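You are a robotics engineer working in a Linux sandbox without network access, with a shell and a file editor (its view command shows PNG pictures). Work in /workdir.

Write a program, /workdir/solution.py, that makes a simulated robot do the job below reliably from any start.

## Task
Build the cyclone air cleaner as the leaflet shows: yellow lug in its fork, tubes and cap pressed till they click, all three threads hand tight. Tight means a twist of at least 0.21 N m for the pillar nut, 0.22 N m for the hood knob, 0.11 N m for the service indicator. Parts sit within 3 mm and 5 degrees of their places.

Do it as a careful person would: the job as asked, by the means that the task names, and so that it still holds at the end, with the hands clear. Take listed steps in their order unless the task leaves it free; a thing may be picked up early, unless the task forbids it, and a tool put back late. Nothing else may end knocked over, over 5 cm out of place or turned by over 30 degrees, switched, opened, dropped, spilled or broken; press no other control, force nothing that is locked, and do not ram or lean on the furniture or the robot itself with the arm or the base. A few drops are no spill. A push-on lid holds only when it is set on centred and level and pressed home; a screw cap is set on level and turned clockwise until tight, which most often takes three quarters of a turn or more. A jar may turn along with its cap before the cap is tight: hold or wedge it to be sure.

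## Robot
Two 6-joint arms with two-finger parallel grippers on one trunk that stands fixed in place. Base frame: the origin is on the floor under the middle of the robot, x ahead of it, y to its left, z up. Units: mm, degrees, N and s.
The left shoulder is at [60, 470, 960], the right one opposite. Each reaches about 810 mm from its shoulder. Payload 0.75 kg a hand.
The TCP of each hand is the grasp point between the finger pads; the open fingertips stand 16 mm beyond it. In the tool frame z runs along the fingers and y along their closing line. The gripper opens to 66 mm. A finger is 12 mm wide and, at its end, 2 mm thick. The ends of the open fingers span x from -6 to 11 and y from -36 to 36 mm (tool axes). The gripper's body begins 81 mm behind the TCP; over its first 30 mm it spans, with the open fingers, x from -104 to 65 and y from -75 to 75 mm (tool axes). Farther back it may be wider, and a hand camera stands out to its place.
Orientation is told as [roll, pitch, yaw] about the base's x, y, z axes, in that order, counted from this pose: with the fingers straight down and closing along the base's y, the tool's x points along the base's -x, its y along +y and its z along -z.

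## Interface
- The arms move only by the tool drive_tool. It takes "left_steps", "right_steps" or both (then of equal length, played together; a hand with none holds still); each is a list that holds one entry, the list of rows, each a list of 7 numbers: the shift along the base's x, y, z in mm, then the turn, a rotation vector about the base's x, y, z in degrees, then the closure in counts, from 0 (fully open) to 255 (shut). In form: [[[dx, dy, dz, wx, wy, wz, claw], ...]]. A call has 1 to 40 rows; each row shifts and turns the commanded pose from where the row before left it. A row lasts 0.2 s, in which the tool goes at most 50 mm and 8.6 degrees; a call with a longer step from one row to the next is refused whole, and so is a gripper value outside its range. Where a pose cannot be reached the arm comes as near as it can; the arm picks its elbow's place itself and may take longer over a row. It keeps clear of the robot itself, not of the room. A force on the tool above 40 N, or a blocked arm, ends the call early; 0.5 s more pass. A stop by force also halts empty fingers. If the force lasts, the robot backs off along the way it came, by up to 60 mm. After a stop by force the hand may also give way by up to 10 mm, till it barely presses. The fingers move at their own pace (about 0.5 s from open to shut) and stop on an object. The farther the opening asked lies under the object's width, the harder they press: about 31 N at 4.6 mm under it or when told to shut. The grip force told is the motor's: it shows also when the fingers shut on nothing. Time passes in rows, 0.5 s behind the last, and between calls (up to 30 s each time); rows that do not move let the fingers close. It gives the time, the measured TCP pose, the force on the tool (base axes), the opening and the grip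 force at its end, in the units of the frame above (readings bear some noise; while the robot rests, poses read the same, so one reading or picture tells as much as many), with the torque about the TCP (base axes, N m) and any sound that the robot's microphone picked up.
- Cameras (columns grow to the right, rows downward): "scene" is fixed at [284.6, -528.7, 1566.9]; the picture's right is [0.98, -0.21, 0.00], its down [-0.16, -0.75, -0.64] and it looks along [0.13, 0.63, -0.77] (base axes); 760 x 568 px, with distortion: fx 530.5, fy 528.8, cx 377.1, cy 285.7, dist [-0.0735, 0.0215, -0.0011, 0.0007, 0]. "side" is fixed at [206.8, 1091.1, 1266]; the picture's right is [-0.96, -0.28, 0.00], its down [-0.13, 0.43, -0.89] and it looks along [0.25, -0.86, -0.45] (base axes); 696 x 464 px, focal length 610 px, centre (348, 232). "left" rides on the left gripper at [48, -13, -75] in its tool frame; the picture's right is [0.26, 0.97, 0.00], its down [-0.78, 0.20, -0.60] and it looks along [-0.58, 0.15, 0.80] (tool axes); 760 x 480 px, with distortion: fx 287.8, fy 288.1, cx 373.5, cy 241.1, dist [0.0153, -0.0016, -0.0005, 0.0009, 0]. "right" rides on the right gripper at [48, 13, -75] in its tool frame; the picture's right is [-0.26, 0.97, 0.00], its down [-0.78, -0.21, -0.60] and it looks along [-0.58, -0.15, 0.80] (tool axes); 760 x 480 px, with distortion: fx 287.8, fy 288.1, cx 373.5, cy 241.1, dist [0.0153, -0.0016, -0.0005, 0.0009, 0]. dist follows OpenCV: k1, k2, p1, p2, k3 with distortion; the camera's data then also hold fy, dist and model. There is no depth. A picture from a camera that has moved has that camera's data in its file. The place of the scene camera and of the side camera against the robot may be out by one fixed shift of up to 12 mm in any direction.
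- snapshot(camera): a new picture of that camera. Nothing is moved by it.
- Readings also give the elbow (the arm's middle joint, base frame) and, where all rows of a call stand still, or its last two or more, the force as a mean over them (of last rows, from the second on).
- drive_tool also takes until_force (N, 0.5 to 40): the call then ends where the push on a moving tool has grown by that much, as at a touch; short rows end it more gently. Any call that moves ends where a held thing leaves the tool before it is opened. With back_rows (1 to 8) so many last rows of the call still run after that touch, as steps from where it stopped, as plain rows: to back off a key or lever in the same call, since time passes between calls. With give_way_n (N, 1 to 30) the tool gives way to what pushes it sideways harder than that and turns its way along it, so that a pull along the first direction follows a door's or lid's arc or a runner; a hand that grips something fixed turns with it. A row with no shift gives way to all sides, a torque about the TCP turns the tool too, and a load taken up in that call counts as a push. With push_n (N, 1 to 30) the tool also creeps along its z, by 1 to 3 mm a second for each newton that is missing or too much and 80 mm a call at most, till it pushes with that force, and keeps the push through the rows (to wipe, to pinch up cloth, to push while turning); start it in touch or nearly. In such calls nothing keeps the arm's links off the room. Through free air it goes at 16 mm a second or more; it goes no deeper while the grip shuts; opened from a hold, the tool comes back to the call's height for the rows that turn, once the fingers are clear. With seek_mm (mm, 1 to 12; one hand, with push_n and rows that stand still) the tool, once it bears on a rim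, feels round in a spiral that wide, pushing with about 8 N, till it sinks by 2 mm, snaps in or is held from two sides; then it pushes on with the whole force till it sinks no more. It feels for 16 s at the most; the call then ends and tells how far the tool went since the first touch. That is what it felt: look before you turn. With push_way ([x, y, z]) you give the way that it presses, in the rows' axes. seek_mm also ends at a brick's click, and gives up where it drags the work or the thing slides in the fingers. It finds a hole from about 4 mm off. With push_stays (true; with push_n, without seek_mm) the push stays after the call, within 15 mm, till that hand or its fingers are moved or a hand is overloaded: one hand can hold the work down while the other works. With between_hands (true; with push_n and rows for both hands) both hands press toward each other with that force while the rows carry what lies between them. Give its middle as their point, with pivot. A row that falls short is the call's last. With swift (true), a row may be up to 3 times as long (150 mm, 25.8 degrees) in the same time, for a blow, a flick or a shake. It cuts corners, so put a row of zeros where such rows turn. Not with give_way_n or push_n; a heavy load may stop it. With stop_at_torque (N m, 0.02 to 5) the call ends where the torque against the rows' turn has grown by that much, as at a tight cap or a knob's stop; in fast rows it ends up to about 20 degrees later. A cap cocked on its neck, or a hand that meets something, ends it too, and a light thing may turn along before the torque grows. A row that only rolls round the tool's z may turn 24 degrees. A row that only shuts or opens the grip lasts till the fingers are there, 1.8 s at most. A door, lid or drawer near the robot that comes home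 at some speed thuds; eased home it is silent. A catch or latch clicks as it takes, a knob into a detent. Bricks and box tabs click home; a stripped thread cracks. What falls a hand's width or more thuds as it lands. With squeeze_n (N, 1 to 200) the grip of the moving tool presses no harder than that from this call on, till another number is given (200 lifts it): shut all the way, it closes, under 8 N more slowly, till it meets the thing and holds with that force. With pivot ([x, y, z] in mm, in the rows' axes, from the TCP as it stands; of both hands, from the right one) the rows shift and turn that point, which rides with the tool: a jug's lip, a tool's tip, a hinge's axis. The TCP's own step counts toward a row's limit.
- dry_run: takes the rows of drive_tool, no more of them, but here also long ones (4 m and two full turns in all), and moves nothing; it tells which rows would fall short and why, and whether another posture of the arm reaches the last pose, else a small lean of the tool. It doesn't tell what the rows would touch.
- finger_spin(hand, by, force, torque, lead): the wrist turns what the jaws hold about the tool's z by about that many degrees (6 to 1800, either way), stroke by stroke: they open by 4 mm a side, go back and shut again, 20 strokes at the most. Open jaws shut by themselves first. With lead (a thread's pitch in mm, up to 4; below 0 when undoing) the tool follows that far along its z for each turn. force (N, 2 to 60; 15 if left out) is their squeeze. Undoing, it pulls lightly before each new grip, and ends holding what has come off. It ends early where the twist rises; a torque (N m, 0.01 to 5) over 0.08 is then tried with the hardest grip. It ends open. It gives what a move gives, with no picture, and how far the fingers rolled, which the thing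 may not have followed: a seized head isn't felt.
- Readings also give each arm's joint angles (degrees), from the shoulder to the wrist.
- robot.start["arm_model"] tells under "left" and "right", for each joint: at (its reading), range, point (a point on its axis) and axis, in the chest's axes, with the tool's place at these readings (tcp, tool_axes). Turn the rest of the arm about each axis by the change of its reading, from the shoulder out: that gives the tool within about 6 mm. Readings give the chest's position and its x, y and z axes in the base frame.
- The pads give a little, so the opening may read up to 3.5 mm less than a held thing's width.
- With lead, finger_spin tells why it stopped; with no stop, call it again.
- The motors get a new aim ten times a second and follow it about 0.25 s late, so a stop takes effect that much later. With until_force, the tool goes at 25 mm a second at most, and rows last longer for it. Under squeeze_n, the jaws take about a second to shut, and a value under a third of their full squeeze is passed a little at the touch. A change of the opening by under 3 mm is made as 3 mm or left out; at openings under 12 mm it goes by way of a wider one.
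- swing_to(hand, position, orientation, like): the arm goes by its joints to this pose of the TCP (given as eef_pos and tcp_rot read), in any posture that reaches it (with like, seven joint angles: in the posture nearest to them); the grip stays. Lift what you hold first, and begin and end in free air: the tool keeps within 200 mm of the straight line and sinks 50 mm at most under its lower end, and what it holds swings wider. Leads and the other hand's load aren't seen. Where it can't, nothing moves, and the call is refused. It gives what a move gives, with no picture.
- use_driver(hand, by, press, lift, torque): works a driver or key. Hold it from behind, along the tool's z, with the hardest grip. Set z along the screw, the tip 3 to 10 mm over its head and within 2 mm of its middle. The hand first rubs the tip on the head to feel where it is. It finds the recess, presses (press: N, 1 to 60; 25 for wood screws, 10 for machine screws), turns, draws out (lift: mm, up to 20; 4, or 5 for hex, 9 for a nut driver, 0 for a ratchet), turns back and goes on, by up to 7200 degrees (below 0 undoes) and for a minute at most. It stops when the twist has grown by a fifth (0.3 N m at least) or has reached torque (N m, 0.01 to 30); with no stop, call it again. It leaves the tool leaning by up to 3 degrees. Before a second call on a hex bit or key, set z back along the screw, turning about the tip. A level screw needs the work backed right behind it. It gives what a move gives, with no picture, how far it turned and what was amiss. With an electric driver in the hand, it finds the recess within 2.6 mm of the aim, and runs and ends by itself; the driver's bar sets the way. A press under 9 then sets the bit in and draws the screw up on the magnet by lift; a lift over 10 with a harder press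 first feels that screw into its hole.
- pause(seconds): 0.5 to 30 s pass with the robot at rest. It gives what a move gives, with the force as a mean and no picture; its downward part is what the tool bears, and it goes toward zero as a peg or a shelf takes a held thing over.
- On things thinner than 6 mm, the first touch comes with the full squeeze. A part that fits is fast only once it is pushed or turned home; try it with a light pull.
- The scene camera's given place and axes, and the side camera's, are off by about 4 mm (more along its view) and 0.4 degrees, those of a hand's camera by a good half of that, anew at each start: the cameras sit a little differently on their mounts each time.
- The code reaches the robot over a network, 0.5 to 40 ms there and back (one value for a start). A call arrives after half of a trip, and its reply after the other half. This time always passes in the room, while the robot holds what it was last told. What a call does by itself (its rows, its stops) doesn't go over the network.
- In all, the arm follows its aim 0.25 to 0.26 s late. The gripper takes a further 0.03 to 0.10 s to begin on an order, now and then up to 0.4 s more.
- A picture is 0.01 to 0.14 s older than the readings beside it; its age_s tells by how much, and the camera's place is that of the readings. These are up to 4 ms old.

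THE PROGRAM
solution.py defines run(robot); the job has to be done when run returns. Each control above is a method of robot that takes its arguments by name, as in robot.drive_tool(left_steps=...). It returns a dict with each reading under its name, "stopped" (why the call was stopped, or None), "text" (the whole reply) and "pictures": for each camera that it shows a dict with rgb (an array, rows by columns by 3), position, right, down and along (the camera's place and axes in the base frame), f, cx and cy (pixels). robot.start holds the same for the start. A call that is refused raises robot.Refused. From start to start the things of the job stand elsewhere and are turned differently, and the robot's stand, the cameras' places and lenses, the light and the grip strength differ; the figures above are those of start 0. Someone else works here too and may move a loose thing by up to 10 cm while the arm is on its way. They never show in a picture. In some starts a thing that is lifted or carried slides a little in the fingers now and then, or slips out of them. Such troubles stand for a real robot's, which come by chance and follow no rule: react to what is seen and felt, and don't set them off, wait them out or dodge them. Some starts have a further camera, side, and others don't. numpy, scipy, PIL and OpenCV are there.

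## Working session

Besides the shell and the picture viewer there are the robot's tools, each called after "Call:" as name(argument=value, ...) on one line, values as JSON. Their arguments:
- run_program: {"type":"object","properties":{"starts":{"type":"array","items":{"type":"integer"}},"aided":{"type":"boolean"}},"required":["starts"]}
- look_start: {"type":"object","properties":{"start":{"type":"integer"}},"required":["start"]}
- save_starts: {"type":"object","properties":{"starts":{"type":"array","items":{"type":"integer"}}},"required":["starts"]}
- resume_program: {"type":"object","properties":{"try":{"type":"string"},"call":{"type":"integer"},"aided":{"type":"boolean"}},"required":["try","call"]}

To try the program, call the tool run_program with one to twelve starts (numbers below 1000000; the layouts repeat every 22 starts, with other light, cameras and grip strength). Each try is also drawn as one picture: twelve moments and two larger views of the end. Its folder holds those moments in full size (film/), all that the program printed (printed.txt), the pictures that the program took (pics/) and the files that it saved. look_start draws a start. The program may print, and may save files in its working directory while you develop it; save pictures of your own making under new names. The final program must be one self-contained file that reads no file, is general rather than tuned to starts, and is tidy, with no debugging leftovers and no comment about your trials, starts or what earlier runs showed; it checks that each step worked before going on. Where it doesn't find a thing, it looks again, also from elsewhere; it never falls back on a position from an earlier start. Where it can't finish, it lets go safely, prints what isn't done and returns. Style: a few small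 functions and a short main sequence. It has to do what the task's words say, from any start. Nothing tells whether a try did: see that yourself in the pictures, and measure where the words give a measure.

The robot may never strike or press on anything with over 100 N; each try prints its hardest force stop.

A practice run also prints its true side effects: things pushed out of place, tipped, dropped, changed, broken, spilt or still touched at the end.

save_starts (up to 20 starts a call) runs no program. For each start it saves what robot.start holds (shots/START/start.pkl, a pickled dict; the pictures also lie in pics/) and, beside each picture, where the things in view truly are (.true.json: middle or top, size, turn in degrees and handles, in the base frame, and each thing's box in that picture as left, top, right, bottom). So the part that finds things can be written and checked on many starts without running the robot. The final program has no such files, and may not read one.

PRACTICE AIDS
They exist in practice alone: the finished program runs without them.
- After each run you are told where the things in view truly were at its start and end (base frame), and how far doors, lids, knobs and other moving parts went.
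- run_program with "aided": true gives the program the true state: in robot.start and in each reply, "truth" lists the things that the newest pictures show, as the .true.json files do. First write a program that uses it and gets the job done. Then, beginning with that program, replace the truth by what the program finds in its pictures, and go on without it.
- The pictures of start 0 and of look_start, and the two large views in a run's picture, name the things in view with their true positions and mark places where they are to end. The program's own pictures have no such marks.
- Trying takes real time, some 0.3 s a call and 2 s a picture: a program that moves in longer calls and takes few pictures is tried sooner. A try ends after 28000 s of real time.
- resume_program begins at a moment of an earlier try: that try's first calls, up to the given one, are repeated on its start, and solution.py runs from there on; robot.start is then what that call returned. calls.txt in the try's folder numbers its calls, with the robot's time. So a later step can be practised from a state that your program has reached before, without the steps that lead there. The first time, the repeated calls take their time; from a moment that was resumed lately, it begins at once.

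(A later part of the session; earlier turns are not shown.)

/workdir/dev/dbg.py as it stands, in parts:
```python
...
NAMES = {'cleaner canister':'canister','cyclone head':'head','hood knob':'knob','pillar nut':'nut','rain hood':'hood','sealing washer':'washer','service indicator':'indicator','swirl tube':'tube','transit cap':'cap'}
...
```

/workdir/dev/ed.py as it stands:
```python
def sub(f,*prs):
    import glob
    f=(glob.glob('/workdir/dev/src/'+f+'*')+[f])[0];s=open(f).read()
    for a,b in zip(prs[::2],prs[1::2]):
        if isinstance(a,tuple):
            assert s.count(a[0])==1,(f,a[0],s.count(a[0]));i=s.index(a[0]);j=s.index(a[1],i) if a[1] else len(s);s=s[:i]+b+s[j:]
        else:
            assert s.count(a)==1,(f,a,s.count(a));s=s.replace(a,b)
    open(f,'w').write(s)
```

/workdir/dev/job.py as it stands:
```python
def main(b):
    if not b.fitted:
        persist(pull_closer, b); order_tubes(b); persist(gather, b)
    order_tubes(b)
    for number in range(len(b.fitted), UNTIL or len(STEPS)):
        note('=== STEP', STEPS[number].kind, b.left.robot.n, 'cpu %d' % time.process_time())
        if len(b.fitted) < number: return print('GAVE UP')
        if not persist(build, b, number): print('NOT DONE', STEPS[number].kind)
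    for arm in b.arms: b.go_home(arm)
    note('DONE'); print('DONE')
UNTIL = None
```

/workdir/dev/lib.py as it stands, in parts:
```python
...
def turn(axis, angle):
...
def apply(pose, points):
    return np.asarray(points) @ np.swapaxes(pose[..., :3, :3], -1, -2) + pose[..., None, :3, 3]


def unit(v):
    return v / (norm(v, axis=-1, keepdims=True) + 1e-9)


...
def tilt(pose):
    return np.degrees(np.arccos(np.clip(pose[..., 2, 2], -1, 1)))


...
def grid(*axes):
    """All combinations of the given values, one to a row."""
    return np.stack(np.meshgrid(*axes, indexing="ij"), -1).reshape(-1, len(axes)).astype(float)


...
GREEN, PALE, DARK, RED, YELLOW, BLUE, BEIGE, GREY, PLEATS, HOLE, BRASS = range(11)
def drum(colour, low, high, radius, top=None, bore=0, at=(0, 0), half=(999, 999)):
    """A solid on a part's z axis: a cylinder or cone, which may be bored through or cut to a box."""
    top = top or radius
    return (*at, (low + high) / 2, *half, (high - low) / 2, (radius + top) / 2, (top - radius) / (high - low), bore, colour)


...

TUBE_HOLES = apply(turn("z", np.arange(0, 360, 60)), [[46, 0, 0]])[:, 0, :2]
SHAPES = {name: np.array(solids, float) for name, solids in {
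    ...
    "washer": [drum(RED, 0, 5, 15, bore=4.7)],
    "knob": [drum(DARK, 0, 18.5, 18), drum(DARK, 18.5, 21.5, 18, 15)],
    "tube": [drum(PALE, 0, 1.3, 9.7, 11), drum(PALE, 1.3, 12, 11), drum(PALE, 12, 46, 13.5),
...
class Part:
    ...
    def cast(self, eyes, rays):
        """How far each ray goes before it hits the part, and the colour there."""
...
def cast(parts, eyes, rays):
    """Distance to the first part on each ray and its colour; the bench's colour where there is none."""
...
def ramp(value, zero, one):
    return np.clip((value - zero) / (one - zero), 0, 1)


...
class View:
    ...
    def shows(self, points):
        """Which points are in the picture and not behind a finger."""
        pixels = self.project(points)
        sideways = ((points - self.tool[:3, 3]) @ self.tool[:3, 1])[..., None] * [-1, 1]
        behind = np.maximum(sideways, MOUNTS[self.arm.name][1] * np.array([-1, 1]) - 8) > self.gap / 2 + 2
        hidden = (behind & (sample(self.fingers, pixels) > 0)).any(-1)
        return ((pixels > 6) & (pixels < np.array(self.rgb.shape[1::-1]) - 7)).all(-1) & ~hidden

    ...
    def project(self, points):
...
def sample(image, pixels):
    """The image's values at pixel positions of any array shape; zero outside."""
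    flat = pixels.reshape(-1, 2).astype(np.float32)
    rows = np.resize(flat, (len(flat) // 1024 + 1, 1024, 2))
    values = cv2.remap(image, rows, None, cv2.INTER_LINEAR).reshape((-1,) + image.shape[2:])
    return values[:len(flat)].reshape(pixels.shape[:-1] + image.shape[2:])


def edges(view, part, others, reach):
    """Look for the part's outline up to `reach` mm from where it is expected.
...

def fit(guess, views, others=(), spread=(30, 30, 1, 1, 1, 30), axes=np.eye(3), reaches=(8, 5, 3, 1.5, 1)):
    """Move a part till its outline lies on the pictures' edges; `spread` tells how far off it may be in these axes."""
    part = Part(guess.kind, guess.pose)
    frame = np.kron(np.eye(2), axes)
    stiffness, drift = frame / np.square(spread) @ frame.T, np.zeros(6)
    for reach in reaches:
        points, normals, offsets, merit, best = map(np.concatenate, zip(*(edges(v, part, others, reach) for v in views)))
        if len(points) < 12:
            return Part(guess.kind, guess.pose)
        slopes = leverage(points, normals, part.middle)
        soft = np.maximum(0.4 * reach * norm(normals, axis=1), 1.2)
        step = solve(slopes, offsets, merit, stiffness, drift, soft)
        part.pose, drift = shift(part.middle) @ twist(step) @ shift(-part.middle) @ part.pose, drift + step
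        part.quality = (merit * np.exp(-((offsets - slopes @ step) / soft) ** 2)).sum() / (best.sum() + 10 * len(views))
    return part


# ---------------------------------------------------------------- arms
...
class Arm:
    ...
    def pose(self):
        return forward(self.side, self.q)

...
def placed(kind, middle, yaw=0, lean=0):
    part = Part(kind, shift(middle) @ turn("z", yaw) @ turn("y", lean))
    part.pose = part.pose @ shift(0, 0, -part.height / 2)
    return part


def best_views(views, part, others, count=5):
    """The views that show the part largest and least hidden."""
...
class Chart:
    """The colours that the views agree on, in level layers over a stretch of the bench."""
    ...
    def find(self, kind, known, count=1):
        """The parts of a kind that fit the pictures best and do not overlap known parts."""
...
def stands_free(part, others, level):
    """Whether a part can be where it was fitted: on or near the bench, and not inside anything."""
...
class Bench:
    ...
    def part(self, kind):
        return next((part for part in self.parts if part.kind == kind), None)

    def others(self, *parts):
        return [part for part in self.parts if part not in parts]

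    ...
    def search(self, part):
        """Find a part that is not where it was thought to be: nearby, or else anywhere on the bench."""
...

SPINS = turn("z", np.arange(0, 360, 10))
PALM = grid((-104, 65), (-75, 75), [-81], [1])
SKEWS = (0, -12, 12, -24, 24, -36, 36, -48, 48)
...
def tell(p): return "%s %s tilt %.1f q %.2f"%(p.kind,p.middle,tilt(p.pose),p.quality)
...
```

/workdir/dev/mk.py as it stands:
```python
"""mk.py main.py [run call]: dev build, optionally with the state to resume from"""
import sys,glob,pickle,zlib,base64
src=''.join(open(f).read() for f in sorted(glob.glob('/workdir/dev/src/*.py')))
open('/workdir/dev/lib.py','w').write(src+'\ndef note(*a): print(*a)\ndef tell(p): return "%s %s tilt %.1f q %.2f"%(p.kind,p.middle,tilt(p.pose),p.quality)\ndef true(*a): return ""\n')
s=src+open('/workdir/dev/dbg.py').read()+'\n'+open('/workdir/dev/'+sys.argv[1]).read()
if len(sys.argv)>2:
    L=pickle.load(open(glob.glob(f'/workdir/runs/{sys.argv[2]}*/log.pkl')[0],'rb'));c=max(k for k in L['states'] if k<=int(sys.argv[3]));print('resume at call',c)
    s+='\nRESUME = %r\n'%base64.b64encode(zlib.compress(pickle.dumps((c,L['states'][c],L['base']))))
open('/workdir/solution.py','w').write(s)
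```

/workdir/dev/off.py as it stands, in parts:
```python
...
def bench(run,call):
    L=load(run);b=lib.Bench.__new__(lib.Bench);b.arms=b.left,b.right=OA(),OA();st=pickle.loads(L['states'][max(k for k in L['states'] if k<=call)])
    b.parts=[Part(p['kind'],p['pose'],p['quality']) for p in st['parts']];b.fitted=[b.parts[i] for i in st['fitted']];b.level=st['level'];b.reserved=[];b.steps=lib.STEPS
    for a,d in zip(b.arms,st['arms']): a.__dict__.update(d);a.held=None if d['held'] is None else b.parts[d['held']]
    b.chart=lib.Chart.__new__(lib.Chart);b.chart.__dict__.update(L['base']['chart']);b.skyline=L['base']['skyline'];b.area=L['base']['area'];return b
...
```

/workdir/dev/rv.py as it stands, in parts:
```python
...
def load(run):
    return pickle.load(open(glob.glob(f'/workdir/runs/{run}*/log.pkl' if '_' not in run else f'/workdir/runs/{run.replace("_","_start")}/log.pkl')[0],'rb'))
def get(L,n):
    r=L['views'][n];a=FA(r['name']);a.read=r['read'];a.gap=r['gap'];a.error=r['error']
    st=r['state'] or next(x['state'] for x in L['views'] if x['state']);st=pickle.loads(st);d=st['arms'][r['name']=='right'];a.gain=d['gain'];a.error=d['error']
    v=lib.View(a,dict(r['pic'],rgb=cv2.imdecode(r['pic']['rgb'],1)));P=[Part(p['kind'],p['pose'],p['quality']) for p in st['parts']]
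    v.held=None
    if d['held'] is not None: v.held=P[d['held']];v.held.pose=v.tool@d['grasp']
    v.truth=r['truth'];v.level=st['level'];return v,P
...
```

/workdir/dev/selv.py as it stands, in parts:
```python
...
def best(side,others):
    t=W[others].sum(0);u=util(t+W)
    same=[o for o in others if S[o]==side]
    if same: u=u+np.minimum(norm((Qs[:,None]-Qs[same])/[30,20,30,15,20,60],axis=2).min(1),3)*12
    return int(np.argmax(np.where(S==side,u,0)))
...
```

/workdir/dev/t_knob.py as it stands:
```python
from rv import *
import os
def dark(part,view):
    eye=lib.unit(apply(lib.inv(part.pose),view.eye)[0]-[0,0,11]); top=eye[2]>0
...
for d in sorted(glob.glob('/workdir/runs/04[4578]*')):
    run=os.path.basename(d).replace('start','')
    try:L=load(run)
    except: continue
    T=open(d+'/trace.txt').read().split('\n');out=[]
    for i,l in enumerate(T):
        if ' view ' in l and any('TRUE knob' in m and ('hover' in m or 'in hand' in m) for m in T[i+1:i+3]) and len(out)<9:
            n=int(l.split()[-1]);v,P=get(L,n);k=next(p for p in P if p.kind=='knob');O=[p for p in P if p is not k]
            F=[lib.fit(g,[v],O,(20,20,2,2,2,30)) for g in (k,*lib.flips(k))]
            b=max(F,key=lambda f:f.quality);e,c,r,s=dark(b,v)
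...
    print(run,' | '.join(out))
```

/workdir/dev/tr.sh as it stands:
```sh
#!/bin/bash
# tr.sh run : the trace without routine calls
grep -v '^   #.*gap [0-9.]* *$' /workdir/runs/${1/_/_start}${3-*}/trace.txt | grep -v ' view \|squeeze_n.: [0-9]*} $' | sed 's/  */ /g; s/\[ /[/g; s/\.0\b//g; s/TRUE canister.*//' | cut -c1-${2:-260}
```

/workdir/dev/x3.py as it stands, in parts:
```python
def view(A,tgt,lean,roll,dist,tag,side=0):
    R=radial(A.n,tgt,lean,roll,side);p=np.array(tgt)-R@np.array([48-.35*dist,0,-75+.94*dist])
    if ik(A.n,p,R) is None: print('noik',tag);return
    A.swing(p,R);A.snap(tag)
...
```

View /workdir/v/a.png

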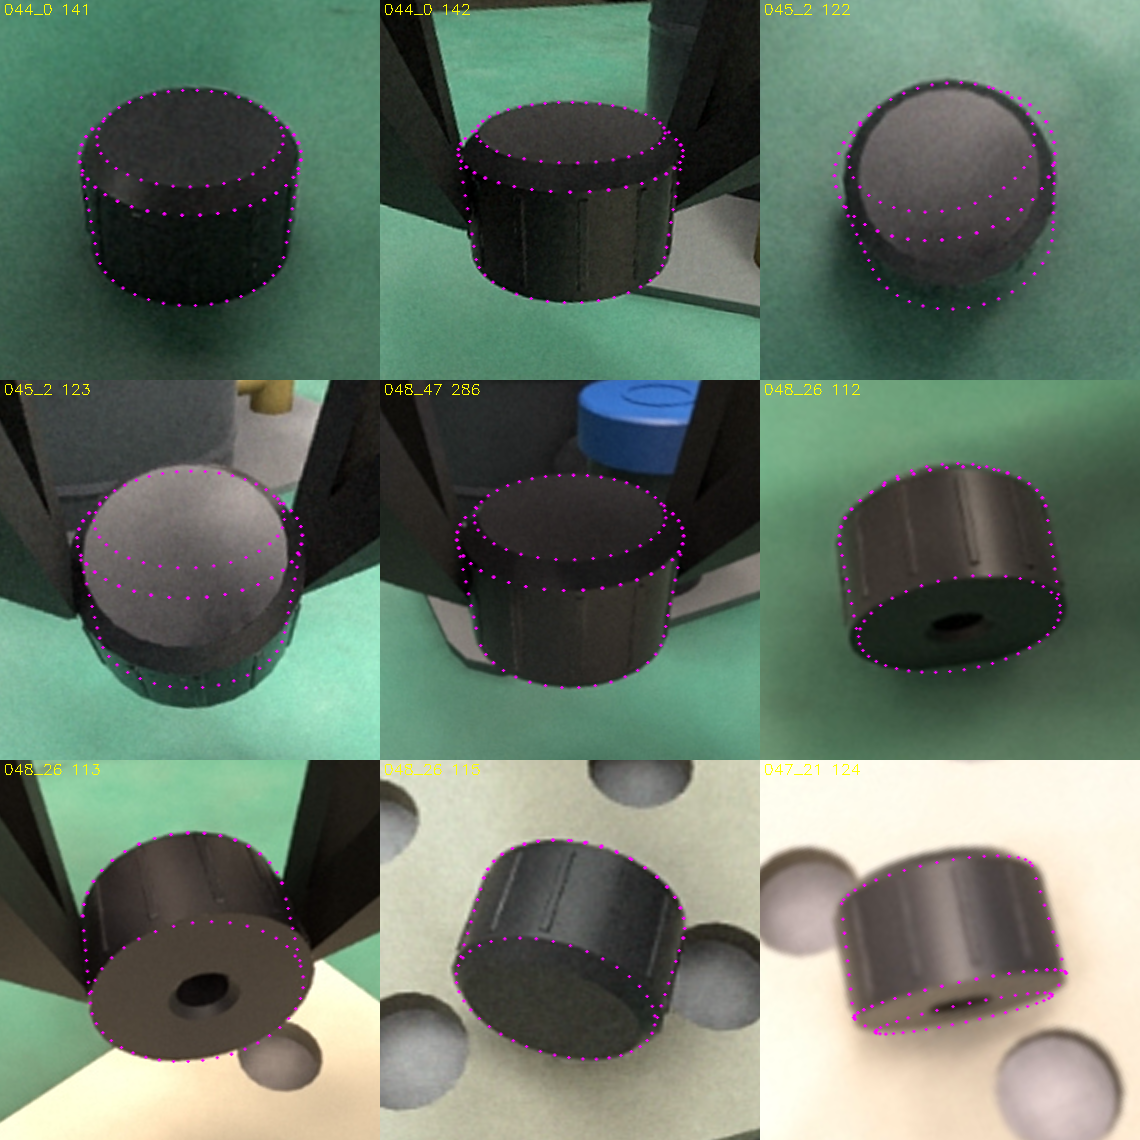

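```bash
cd /workdir/dev; export OMP_NUM_THREADS=1 OPENBLAS_NUM_THREADS=1; cat > e.py <<'E'
from ed import sub
sub('20','[drum(DARK, 0, 19, 16.5, 18), drum(DARK, 19, 22, 18, 15)]','[drum(DARK, 0, 18.5, 18), drum(DARK, 18.5, 21.5, 18, 15)]')
sub('t_knob.py',('    rings=','for d in sorted'),'''    face=lib.grid(range(-10,11),range(-10,11),[part.height*top]);face=apply(part.pose,face[norm(face[:,:2],axis=1)<10.5])
    c,r=np.percentile(lib.sample(view.smooth,view.project(face)).mean(-1),(7,45))
    return eye[2],c,r,view.shows(face).mean()
''',"out.append('%d:%d/%d e%+d %d/%d'%(n,100*F[0].quality,100*max(F[1].quality,F[2].quality),10*dark(F[0],v)[0],c,r))","e,c,r,s=dark(F[0],v);out.append('%d e%+d %d%%%d'%(n,10*e,100*c/r,r))")
E
python e.py; python mk.py job.py; python t_knob.py | grep ' e'
```

```text
044_0 141 e+5 94%45 | 142 e+4 91%57 | 143 e+9 97%77 | 144 e+8 65%44
044_3 166 e+7 93%73 | 167 e+5 92%50 | 168 e+9 95%89 | 169 e+8 80%68
044_4 118 e-4 26%21 | 119 e-6 12%50 | 120 e+9 96%51 | 121 e+9 90%87 | 122 e+9 92%43 | 123 e+8 83%37
044_5 146 e+8 87%45 | 147 e+7 64%45 | 148 e+9 91%100 | 149 e+8 69%41
044_8 117 e+7 87%66 | 118 e+6 81%39 | 119 e+9 95%86 | 120 e+8 86%38
045_11 164 e+9 74%69 | 165 e+8 89%52
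045_12 128 e+6 98%86 | 129 e+4 92%42 | 130 e+9 95%107 | 131 e+8 83%56
045_13 143 e+9 83%51 | 144 e+8 82%67
045_14 139 e+9 92%73 | 140 e+8 91%98 | 141 e+9 96%90 | 142 e+8 83%45
045_17 23 e+9 91%92 | 24 e+9 87%134 | 129 e+9 96%100 | 130 e+8 67%49
045_19 118 e+8 98%67 | 119 e+6 82%53 | 120 e+9 97%100 | 121 e+8 83%54
045_2 122 e+7 87%104 | 123 e+5 82%122 | 124 e+9 91%83 | 125 e+9 54%59
045_21 130 e+8 91%61 | 131 e+7 92%53
045_6 129 e+7 98%82 | 130 e+6 82%48 | 131 e+9 97%83 | 132 e+8 77%41
047_10 22 e+8 84%82 | 23 e+7 76%32 | 169 e+9 75%42 | 170 e+8 76%38
047_15 132 e+9 85%54 | 133 e+8 55%47 | 134 e+9 89%98 | 135 e+8 80%47
047_16 112 e+8 82%87 | 113 e+8 79%85 | 114 e+9 92%68 | 115 e+8 56%44
047_20 120 e+9 53%45 | 121 e+8 59%43 | 122 e+8 57%36 | 123 e+8 60%44
047_21 121 e+6 96%81 | 122 e-8 94%104 | 123 e-9 92%42 | 124 e+1 71%99 | 125 e+4 96%84 | 126 e+2 95%61 | 127 e+9 95%111 | 128 e+8 81%51
047_23 145 e+6 97%113 | 146 e+5 90%49 | 147 e+9 95%97 | 148 e+8 81%51
047_33 150 e+9 73%46 | 151 e+8 80%48 | 152 e+9 79%46
047_36 136 e+9 89%39 | 137 e+8 90%55 | 138 e+9 96%108 | 139 e+8 80%51
047_7 138 e+7 93%70 | 139 e+6 82%51 | 140 e+9 95%87 | 141 e+8 80%40 | 142 e+8 76%39 | 143 e+8 74%35 | 144 e+8 68%42
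047_9 127 e+9 96%92 | 128 e+9 88%141 | 129 e+9 94%101 | 130 e+8 85%63
048_22 113 e+7 87%96 | 114 e+6 84%56 | 115 e+9 98%69 | 116 e+8 69%60
048_24 120 e+6 88%111 | 121 e+5 87%121 | 122 e+9 92%101 | 123 e+9 77%77
048_26 112 e-4 23%26 | 113 e-6 21%65 | 114 e+9 95%57 | 115 e-5 94%52 | 116 e-6 90%39 | 117 e+8 7%21 | 118 e+9 20%72 | 119 e+9 24%48 | 120 e+8 35%48
048_28 167 e+7 96%63 | 168 e+6 77%51 | 169 e+9 96%102 | 170 e+8 76%51
048_30 119 e+6 96%54 | 120 e+5 88%41 | 121 e+9 96%77 | 122 e+8 58%47
048_35 175 e+9 78%47 | 176 e+8 74%55
048_39 23 e+9 92%86 | 24 e+9 88%147 | 139 e+9 94%64 | 140 e+8 69%30
048_40 130 e+8 94%53 | 131 e+7 87%56 | 132 e+9 57%55 | 133 e+8 69%52
048_41 122 e+7 97%83 | 123 e+6 81%44 | 124 e+9 86%44 | 125 e+8 70%43
048_47 285 e+6 94%52 | 286 e+5 86%42 | 287 e+9 97%90 | 288 e+8 70%39
```

```bash
cd /workdir/dev; export OMP_NUM_THREADS=1 OPENBLAS_NUM_THREADS=1; cat > e.py <<'E'
from ed import sub
sub('30','def fit(guess','''def shows_other_end(view, knob):
    """Whether the knob's dark bore is seen where its top should be, or is missing where its underside should be."""
    facing = unit(view.eye - knob.middle) @ knob.pose[:3, 2]
    rings = apply(knob.pose @ SPINS, grid((2, 4, 6, 10, 11, 12), [0], [knob.height * (facing > 0)]))
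    middle, rim = np.split(sample(view.smooth, view.project(rings)).mean(-1), 2, axis=1)
    bored = np.percentile(middle, 15) < 0.62 * np.percentile(rim, 25)
    global RATIO; RATIO = np.percentile(middle, 15) / (0.1 + np.percentile(rim, 25))  # DEV
    return abs(facing) > 0.3 and view.shows(rings).all() and bored == (facing > 0)


def fit(guess''','''(best.sum() + 10 * len(views))
''','''(best.sum() + 10 * len(views))
    if part.kind == "knob":
        part.quality *= 1 - 0.6 * np.mean([shows_other_end(view, part) for view in views])
''')
sub('70','SPINS = turn("z", np.arange(0, 360, 10))\n','')
sub('20','TUBE_HOLES = apply','SPINS = turn("z", np.arange(0, 360, 10))\nTUBE_HOLES = apply')
sub('t_knob.py',"out.append('%d e%+d %d%%%d'%(n,10*e,100*c/r,r))","w=lib.shows_other_end(v,F[0]);out.append('%d%s%d%s'%(n,'+-'[int(e<0)],100*lib.RATIO,'W'*int(w)+'F'*int(b is not F[0] and b.quality>F[0].quality+.04)))")
E
python e.py; python mk.py job.py; python t_knob.py | grep '|' | tr -d '|' | awk '/W|F|[+-][0-7]?[0-9]( |$)/'; ./tr.sh 048_34 190 | awk '/STEP.*tube/,0' | grep -v 'flip\|^ follow\| gap ' | cut -c1-170 | grep -n 'STEP\|TROUBLE\|SEARCH' | head -30
```

```text
044_4 118-11  119-10  120+101  121+105  122+90  123+77
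045_6 129+98  130+106  131+100  132+77
047_10 22+112  23+94  169+82  170+76
047_20 120+131  121+84  122+68  123+92
047_21 121+99  122-103WF  123-100WF  124+82F  125+100  126+100  127+103  128+89
047_7 138+102  139+106  140+100  141+77  142+74  143+67  144+74
048_26 112-13  113-17  114+99  115-101WF  116-100WF  117+6WF  118+12WF  119+14WF  120+40WF
1:=== STEP tube 702 cpu 161
10:=== STEP tube 738 cpu 163
17:=== STEP tube 775 cpu 165
24:=== STEP tube 815 cpu 167
31:=== STEP tube 859 cpu 171
36:TROUBLE the tube slipped out of the fingers
37:SEARCH tube [373.2 -221.4 769.6] tilt 90 yaw -1 q 0.35 TRUE tube [409, -90, 770] yaw 70 tilt 90
41:SEARCH tube [372.8 -73.1 760.5] tilt 101.1 yaw -0.3 q 0.25 TRUE tube [409, -90, 770] yaw 70 tilt 90
42:SEARCH ALL tube [376.1 25.1 762.8] tilt 79.6 yaw 179.4 q 0.21
45:SEARCH tube [448.2 214. 895.2] tilt 168.2 yaw 179.7 q 0.30 TRUE tube [462, 230, 877] yaw -126 tilt 0
46:SEARCH ALL tube [443.2 -96. 773.2] tilt 6.8 yaw 3.8 q 0.18
49:SEARCH tube [387. -93.6 768.8] tilt 3.6 yaw -0.3 q 0.16 TRUE tube [409, -90, 770] yaw 70 tilt 90
50:SEARCH ALL tube [444.9 -151.6 767.7] tilt 0 yaw -0.3 q 0.24
53:SEARCH tube [372.7 -108.4 769.6] tilt 90 yaw 2.3 q 0.17 TRUE tube [409, -90, 770] yaw 70 tilt 90
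54:SEARCH ALL tube [376.3 24.6 763.5] tilt 78.6 yaw 177.3 q 0.23
57:TROUBLE the tube slipped out of the fingers
58:SEARCH tube [367. 17.9 763.6] tilt 102.4 yaw -89.4 q 0.25 TRUE tube [409, -90, 770] yaw 70 tilt 90
59:SEARCH ALL tube [442.5 -95.4 772.1] tilt 9.3 yaw 12.7 q 0.17
62:SEARCH tube [445.7 9.3 769.9] tilt 8.1 yaw -5.5 q 0.15 TRUE tube [409, -90, 770] yaw 70 tilt 90
63:SEARCH ALL tube [445.3 -151.6 767.9] tilt 0 yaw -0.3 q 0.24
66:SEARCH tube [372.5 -108.8 771.4] tilt 94.6 yaw 0.2 q 0.24 TRUE tube [409, -90, 770] yaw 70 tilt 90
67:SEARCH ALL tube [442. -96.7 771.7] tilt 4.2 yaw 0 q 0.18
71:SEARCH tube [470. 187.6 888.7] tilt 12.8 yaw -1.1 q 0.33 TRUE tube [462, 230, 877] yaw -126 tilt 0
74:SEARCH tube [460.5 182.4 751.6] tilt 90 yaw 21.2 q 0.28 TRUE tube [462, 230, 877] yaw -126 tilt 0
75:SEARCH ALL tube [376.2 25.1 762.8] tilt 79.3 yaw 174.7 q 0.25
78:TROUBLE the tube slipped out of the fingers
79:SEARCH tube [459. 136.9 756.6] tilt 90 yaw -130.8 q 0.27 TRUE tube [506, 214, 877] yaw -98 tilt 0
80:SEARCH ALL tube [449.3 -149.5 762.4] tilt 173.9 yaw -180 q 0.22
82:SEARCH tube [387.2 -41.2 767.9] tilt 0 yaw -0.3 q 0.20 TRUE tube [409, -90, 770] yaw 70 tilt 90
83:SEARCH ALL tube [376.5 24.8 763.2] tilt 79.4 yaw 176.5 q 0.23
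```

```bash
cd /workdir/dev; export OMP_NUM_THREADS=1 OPENBLAS_NUM_THREADS=1; sed -i 's/< 0.62 \* np.percentile/< 0.52 * np.percentile/' src/30_vision.py; awk '/STEP tube 859/,0' ../runs/048_start34/trace.txt | grep -v '#.*gap [0-9.]* *$\|squeeze' | sed 's/  */ /g' | head -24 | cut -c1-200
```

```text
=== STEP tube 859 cpu 171
FETCH tube [ 387. -284.7 752. ] tilt 91.1 yaw -1.6 q 0.48 cost inf lean 0
PARK tube [ 387. -284.7 752. ] tilt 91.1 yaw -1.6 q 0.48 right cost 8.3 lean 90 skew 0 ends 0 [ 438. -102.8 769.6] tilt 90
 #863 view 96
 flips 0.47 0.23 0.23
 hover q 0.47 [-1. -0.5 -0.8] TRUE tube [386.0, -284.0, 752.0] yaw 87.0 tilt 90
 gap 23.9 grasp off [ 0.1 -0.1 -0.4 0. -0.1 -0.1]
 #873 view 97
in hand q 0.53 0.53 [-0.1 0.1 0.2 0. 0.4 0. ] [-0. 0.1 0.2 0. 0.7 0.1] tube [419.1 -92.4 813.7] tilt 90.0 yaw 67.0 q 0.53 TRUE tube [418.0, -91.0, 816.0] yaw 69.0 tilt 90
 flip in hand 0.53 0.23
 flip in hand 0.53 0.28
 #874 1069s drive r 3 [ -3.3 -2. -37.8] p [413.8 -86.5 799.8] F [-1. -1. 1.] Mz 0.0 gap 0.0 {'stopped': 'stopped in row 3 (right hand): the held thing left the tool; the commanded pose is now the meas
TROUBLE the tube slipped out of the fingers
 #880 view 98
 #883 view 99
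 #886 view 100
 #889 view 101
SEARCH tube [ 373.2 -221.4 769.6] tilt 90.0 yaw -1.0 q 0.35 TRUE tube [409.0, -90.0, 770.0] yaw 70.0 tilt 90
FETCH tube [ 373.2 -221.4 769.6] tilt 90.0 yaw -1.0 q 0.35 cost inf lean 0
PARK tube [ 373.2 -221.4 769.6] tilt 90.0 yaw -1.0 q 0.35 right cost 8.8 lean 90 skew 0 ends 0 [ 438. -102.8 769.6] tilt 90
 #893 view 102
 flips 0.46 0.23 0.25
 hover q 0.46 [-2.3 -3.4 -0.1] TRUE tube [409.0, -90.0, 770.0] yaw 70.0 tilt 90
 gap 0.0 grasp off [ 0.6 0.7 -0.3 0.1 0.2 -0.2]
```

```bash
cd /workdir/dev; export OMP_NUM_THREADS=1 OPENBLAS_NUM_THREADS=1; python mk.py job.py; python rv.py 048_34 98 99 100 101 102
```

```text
(no output)
```

View /workdir/v/a.png

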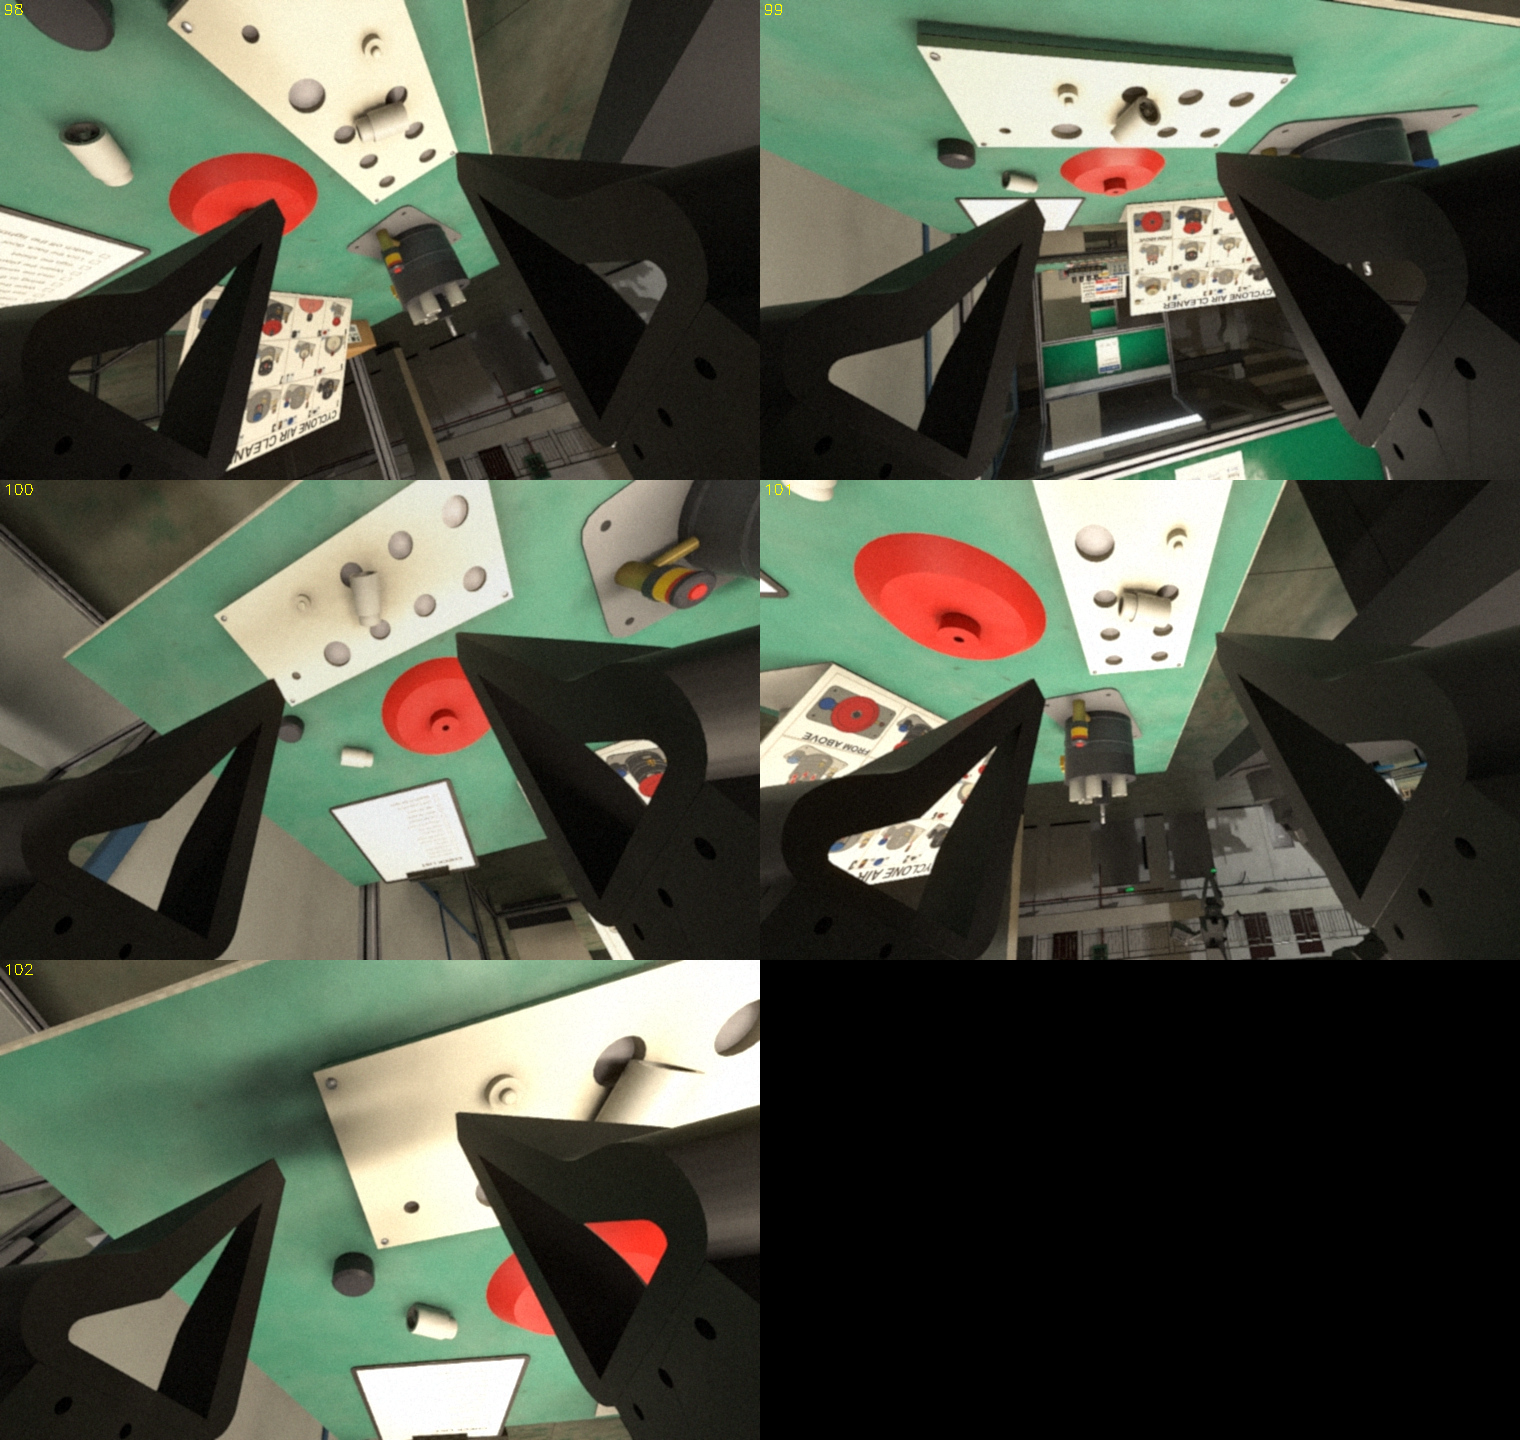

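```bash
cd /workdir/dev; export OMP_NUM_THREADS=1 OPENBLAS_NUM_THREADS=1; cat > e.py <<'E'
from ed import sub
sub('55','def disc(radius)','''def novelty(part, views, known):
    """A factor that is low where most of the edges that a part was fitted to belong to known parts."""
    merits, shared = [[1e-6]], [[0]]
    for view in views:
        points, normals, _, merit, _ = edges(view, part, known, 1)
        a, b = (cast(known, view.eye, unit(points + side * unit(normals) - view.eye))[1] for side in (-2.5, 2.5))
        merits.append(merit)
        shared.append(a != b)
    return 1 - 0.8 * ramp(np.average(np.concatenate(shared), weights=np.concatenate(merits)), 0.3, 0.7)


def tubes_on(rack, views, known):
    """Likely poses of a tube that lies on the rack; both have the same colour, so only edges tell."""
    spots = apply(rack.pose, grid(range(-54, 55, 18), range(-126, 127, 18), [31.5]))
    views = best_views(views, rack, [], 4)
    fits = sorted((fit(placed("tube", spot, yaw, 90), views, [rack], reaches=(9, 5, 2))
                   for spot in spots for yaw in range(0, 180, 30)), key=lambda tube: tube.quality)[-150:]
    return sorted(fits, key=lambda tube: tube.quality * novelty(tube, views, known))[-10:]


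def disc(radius)''',
'''                if part.quality > 0.12 and stands_free(part, known, self.level):
''','''                if part.quality > 0.12 and stands_free(part, known, self.level):
                    part.quality *= novelty(part, views, known)
''',
'''    def find(self, kind, known, count=1):
        """The parts of a kind that fit the pictures best and do not overlap known parts."""''',
'''    def find(self, kind, known, count=1, hints=()):
        """The parts of a kind that fit the pictures best and do not overlap known parts."""''',
'self.fits(guesses, known, (8','self.fits([*guesses, *hints], known, (8')
sub('60','''        found = Chart(views, self.level, *corners).find(part.kind, others)
''','''        hints = tubes_on(self.part("rack"), views, others) if part.kind == "tube" else ()
        found = Chart(views, self.level, *corners).find(part.kind, others, hints=hints)
''')
E
python e.py; python mk.py job.py; cat > t_search.py <<'E'
"""t_search.py run... : redo every logged local search"""
from off import *
import re,time
for run in sys.argv[1:]:
    try:L=load(run)
    except: continue
    T=open('/workdir/runs/'+run.replace('_','_start')+'/trace.txt').read().split('\n');V=[];cnt=0
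    for l in T:
        if ' view ' in l: V.append((int(l.split()[0][1:]),int(l.split()[-1])))
        if l.startswith('SEARCH') and 'ALL' not in l and cnt<5:
            cnt+=1;kind=l[7:l.index('[')].strip();b=bench(run,V[-4][0]);views=[get(L,n)[0] for _,n in V[-4:]]
            foc=np.mean([apply(v.pose,300*lib.unit(np.array([0,-.38,1])))[0] for v in views],0)
            p=min((p for p in b.parts if p.kind==kind and p not in b.fitted),key=lambda p:norm((p.middle-foc)[:2])+100*(p.quality>0))
            t=time.process_time();pl,r=p.middle[:2],125+p.size;s=b.spot(p,views,(pl-r,pl+r),b.others(p))
            tr=[x for v in views for x in v.truth if lib.NAMES.get(x['name'],x['name'])==kind and all(norm(o.middle-x['centre'])>16 for o in b.others(p) if o.kind==kind)]
            e=min((norm(s.middle-x['centre']) for x in tr),default=-1)
            old=np.array(l[l.index('[')+1:l.index(']')].split(),float);eo=min((norm(old-x['centre']) for x in tr),default=-1)
            print(run,V[-4][1],kind,'old q%s e%d'%(re.search(r' q (\S+)',l).group(1),eo),'new q%.2f e%d'%(s.quality,e),s.middle.round(),'t%d'%lib.tilt(s.pose),(tr[0]['centre'],tr[0]['tilt']) if tr and e>14 else '','%ds'%(time.process_time()-t),flush=True)
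E
nproc; ls ../runs | grep '^04[4578]' | sed 's/start//' | timeout 560 xargs -P $(nproc) -n 1 python t_search.py 2>&1 | sort | cut -c1-150
```

```text
1
                                             ^^^^^^^^^
                                             ^^^^^^^^^
                                             ^^^^^^^^^
                                             ^^^^^^^^^
                                             ^^^^^^^^^
                                             ^^^^^^^^^
                                             ^^^^^^^^^
                                             ^^^^^^^^^
                                             ^^^^^^^^^
                                             ^^^^^^^^^
                                             ^^^^^^^^^
                                             ^^^^^^^^^
                                             ^^^^^^^^^
                                             ^^^^^^^^^
                                             ^^^^^^^^^
                                             ^^^^^^^^^
                                             ^^^^^^^^^
                                             ^^^^^^^^^
                                             ^^^^^^^^^
                                             ^^^^^^^^^
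                                             ^^^^^^^^^
                                             ^^^^^^^^^
                                             ^^^^^^^^^
                                             ^^^^^^^^^
                                             ^^^^^^^^^
    p=min((p for p in b.parts if p.kind==kind and p not in b.fitted),key=lambda p:norm((p.middle-foc)[:2])+100*(p.quality>0))
    p=min((p for p in b.parts if p.kind==kind and p not in b.fitted),key=lambda p:norm((p.middle-foc)[:2])+100*(p.quality>0))
    p=min((p for p in b.parts if p.kind==kind and p not in b.fitted),key=lambda p:norm((p.middle-foc)[:2])+100*(p.quality>0))
    p=min((p for p in b.parts if p.kind==kind and p not in b.fitted),key=lambda p:norm((p.middle-foc)[:2])+100*(p.quality>0))
    p=min((p for p in b.parts if p.kind==kind and p not in b.fitted),key=lambda p:norm((p.middle-foc)[:2])+100*(p.quality>0))
    tr=[x for v in views for x in v.truth if lib.NAMES.get(x['name'],x['name'])==kind and all(norm(o.middle-x['centre'])>16 for o in b.others(p) if o.
    tr=[x for v in views for x in v.truth if lib.NAMES.get(x['name'],x['name'])==kind and all(norm(o.middle-x['centre'])>16 for o in b.others(p) if o.
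    tr=[x for v in views for x in v.truth if lib.NAMES.get(x['name'],x['name'])==kind and all(norm(o.middle-x['centre'])>16 for o in b.others(p) if o.
    tr=[x for v in views for x in v.truth if lib.NAMES.get(x['name'],x['name'])==kind and all(norm(o.middle-x['centre'])>16 for o in b.others(p) if o.
    tr=[x for v in views for x in v.truth if lib.NAMES.get(x['name'],x['name'])==kind and all(norm(o.middle-x['centre'])>16 for o in b.others(p) if o.
    tr=[x for v in views for x in v.truth if lib.NAMES.get(x['name'],x['name'])==kind and all(norm(o.middle-x['centre'])>16 for o in b.others(p) if o.
    tr=[x for v in views for x in v.truth if lib.NAMES.get(x['name'],x['name'])==kind and all(norm(o.middle-x['centre'])>16 for o in b.others(p) if o.
    tr=[x for v in views for x in v.truth if lib.NAMES.get(x['name'],x['name'])==kind and all(norm(o.middle-x['centre'])>16 for o in b.others(p) if o.
    tr=[x for v in views for x in v.truth if lib.NAMES.get(x['name'],x['name'])==kind and all(norm(o.middle-x['centre'])>16 for o in b.others(p) if o.
    tr=[x for v in views for x in v.truth if lib.NAMES.get(x['name'],x['name'])==kind and all(norm(o.middle-x['centre'])>16 for o in b.others(p) if o.
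    tr=[x for v in views for x in v.truth if lib.NAMES.get(x['name'],x['name'])==kind and all(norm(o.middle-x['centre'])>16 for o in b.others(p) if o.
    tr=[x for v in views for x in v.truth if lib.NAMES.get(x['name'],x['name'])==kind and all(norm(o.middle-x['centre'])>16 for o in b.others(p) if o.
    tr=[x for v in views for x in v.truth if lib.NAMES.get(x['name'],x['name'])==kind and all(norm(o.middle-x['centre'])>16 for o in b.others(p) if o.
    tr=[x for v in views for x in v.truth if lib.NAMES.get(x['name'],x['name'])==kind and all(norm(o.middle-x['centre'])>16 for o in b.others(p) if o.
    tr=[x for v in views for x in v.truth if lib.NAMES.get(x['name'],x['name'])==kind and all(norm(o.middle-x['centre'])>16 for o in b.others(p) if o.
    tr=[x for v in views for x in v.truth if lib.NAMES.get(x['name'],x['name'])==kind and all(norm(o.middle-x['centre'])>16 for o in b.others(p) if o.
    tr=[x for v in views for x in v.truth if lib.NAMES.get(x['name'],x['name'])==kind and all(norm(o.middle-x['centre'])>16 for o in b.others(p) if o.
    tr=[x for v in views for x in v.truth if lib.NAMES.get(x['name'],x['name'])==kind and all(norm(o.middle-x['centre'])>16 for o in b.others(p) if o.
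    tr=[x for v in views for x in v.truth if lib.NAMES.get(x['name'],x['name'])==kind and all(norm(o.middle-x['centre'])>16 for o in b.others(p) if o.
    tr=[x for v in views for x in v.truth if lib.NAMES.get(x['name'],x['name'])==kind and all(norm(o.middle-x['centre'])>16 for o in b.others(p) if o.
    tr=[x for v in views for x in v.truth if lib.NAMES.get(x['name'],x['name'])==kind and all(norm(o.middle-x['centre'])>16 for o in b.others(p) if o.
    tr=[x for v in views for x in v.truth if lib.NAMES.get(x['name'],x['name'])==kind and all(norm(o.middle-x['centre'])>16 for o in b.others(p) if o.
    tr=[x for v in views for x in v.truth if lib.NAMES.get(x['name'],x['name'])==kind and all(norm(o.middle-x['centre'])>16 for o in b.others(p) if o.
    tr=[x for v in views for x in v.truth if lib.NAMES.get(x['name'],x['name'])==kind and all(norm(o.middle-x['centre'])>16 for o in b.others(p) if o.
    tr=[x for v in views for x in v.truth if lib.NAMES.get(x['name'],x['name'])==kind and all(norm(o.middle-x['centre'])>16 for o in b.others(p) if o.
  File "/workdir/dev/t_search.py", line 13, in <module>
  File "/workdir/dev/t_search.py", line 13, in <module>
  File "/workdir/dev/t_search.py", line 13, in <module>
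  File "/workdir/dev/t_search.py", line 13, in <module>
  File "/workdir/dev/t_search.py", line 13, in <module>
  File "/workdir/dev/t_search.py", line 15, in <module>
  File "/workdir/dev/t_search.py", line 15, in <module>
  File "/workdir/dev/t_search.py", line 15, in <module>
  File "/workdir/dev/t_search.py", line 15, in <module>
  File "/workdir/dev/t_search.py", line 15, in <module>
  File "/workdir/dev/t_search.py", line 15, in <module>
  File "/workdir/dev/t_search.py", line 15, in <module>
  File "/workdir/dev/t_search.py", line 15, in <module>
  File "/workdir/dev/t_search.py", line 15, in <module>
  File "/workdir/dev/t_search.py", line 15, in <module>
  File "/workdir/dev/t_search.py", line 15, in <module>
  File "/workdir/dev/t_search.py", line 15, in <module>
  File "/workdir/dev/t_search.py", line 15, in <module>
  File "/workdir/dev/t_search.py", line 15, in <module>
  File "/workdir/dev/t_search.py", line 15, in <module>
  File "/workdir/dev/t_search.py", line 15, in <module>
  File "/workdir/dev/t_search.py", line 15, in <module>
  File "/workdir/dev/t_search.py", line 15, in <module>
  File "/workdir/dev/t_search.py", line 15, in <module>
  File "/workdir/dev/t_search.py", line 15, in <module>
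  File "/workdir/dev/t_search.py", line 15, in <module>
  File "/workdir/dev/t_search.py", line 15, in <module>
  File "/workdir/dev/t_search.py", line 15, in <module>
  File "/workdir/dev/t_search.py", line 15, in <module>
  File "/workdir/dev/t_search.py", line 15, in <module>
AttributeError: module 'lib' has no attribute 'NAMES'
AttributeError: module 'lib' has no attribute 'NAMES'
AttributeError: module 'lib' has no attribute 'NAMES'
AttributeError: module 'lib' has no attribute 'NAMES'
AttributeError: module 'lib' has no attribute 'NAMES'
AttributeError: module 'lib' has no attribute 'NAMES'
AttributeError: module 'lib' has no attribute 'NAMES'
AttributeError: module 'lib' has no attribute 'NAMES'
AttributeError: module 'lib' has no attribute 'NAMES'
AttributeError: module 'lib' has no attribute 'NAMES'
AttributeError: module 'lib' has no attribute 'NAMES'
AttributeError: module 'lib' has no attribute 'NAMES'
AttributeError: module 'lib' has no attribute 'NAMES'
AttributeError: module 'lib' has no attribute 'NAMES'
AttributeError: module 'lib' has no attribute 'NAMES'
AttributeError: module 'lib' has no attribute 'NAMES'
AttributeError: module 'lib' has no attribute 'NAMES'
AttributeError: module 'lib' has no attribute 'NAMES'
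AttributeError: module 'lib' has no attribute 'NAMES'
AttributeError: module 'lib' has no attribute 'NAMES'
AttributeError: module 'lib' has no attribute 'NAMES'
AttributeError: module 'lib' has no attribute 'NAMES'
AttributeError: module 'lib' has no attribute 'NAMES'
AttributeError: module 'lib' has no attribute 'NAMES'
AttributeError: module 'lib' has no attribute 'NAMES'
Traceback (most recent call last):
Traceback (most recent call last):
Traceback (most recent call last):
Traceback (most recent call last):
Traceback (most recent call last):
Traceback (most recent call last):
Traceback (most recent call last):
Traceback (most recent call last):
Traceback (most recent call last):
Traceback (most recent call last):
Traceback (most recent call last):
Traceback (most recent call last):
Traceback (most recent call last):
Traceback (most recent call last):
Traceback (most recent call last):
Traceback (most recent call last):
Traceback (most recent call last):
Traceback (most recent call last):
Traceback (most recent call last):
Traceback (most recent call last):
Traceback (most recent call last):
Traceback (most recent call last):
Traceback (most recent call last):
Traceback (most recent call last):
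Traceback (most recent call last):
Traceback (most recent call last):
Traceback (most recent call last):
Traceback (most recent call last):
Traceback (most recent call last):
Traceback (most recent call last):
ValueError: min() iterable argument is empty
ValueError: min() iterable argument is empty
ValueError: min() iterable argument is empty
ValueError: min() iterable argument is empty
ValueError: min() iterable argument is empty
```

```bash
cd /workdir/dev; export OMP_NUM_THREADS=1 OPENBLAS_NUM_THREADS=1; sed -i "s/lib.NAMES.get(x\['name'\],x\['name'\])==kind/x['name'].endswith(kind)/; s/if p.kind==kind and p not in b.fitted)/if p.kind==kind)/; s/+100\*(p.quality>0))/+100*(p.quality>0)+500*(p in b.fitted))/" t_search.py; timeout 570 python t_search.py 048_34 048_35 $(ls ../runs | grep '^04[4578]' | sed 's/start//' | grep -v '48_3[45]\|48_27') 2>&1 | tail -90 | cut -c1-130
```

```text
048_34 28 cap old q0.66 e2 new q0.67 e3 [584.  59. 745.] t0  1s
048_34 98 tube old q0.35 e136 new q0.44 e1 [410. -92. 770.] t89  89s
048_34 103 tube old q0.25 e41 new q0.43 e1 [410. -92. 770.] t90  63s
048_34 128 tube old q0.30 e331 new q0.45 e2 [411. -91. 770.] t90  74s
048_34 153 tube old q0.16 e22 new q0.42 e1 [410. -91. 770.] t89  75s
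048_35 32 indicator old q0.64 e6 new q0.64 e6 [370. -60. 772.] t90  16s
048_35 61 nut old q0.24 e88 new q0.24 e88 [426.  22. 775.] t88 ([487.0, -41.0, 761.0], 109) 19s
048_35 89 nut old q0.30 e85 new q0.29 e85 [422.  14. 770.] t97 ([487.0, -41.0, 761.0], 109) 11s
Traceback (most recent call last):
  File "/workdir/dev/t_search.py", line 13, in <module>
    p=min((p for p in b.parts if p.kind==kind),key=lambda p:norm((p.middle-foc)[:2])+100*(p.quality>0)+500*(p in b.fitted))
ValueError: min() iterable argument is empty
```

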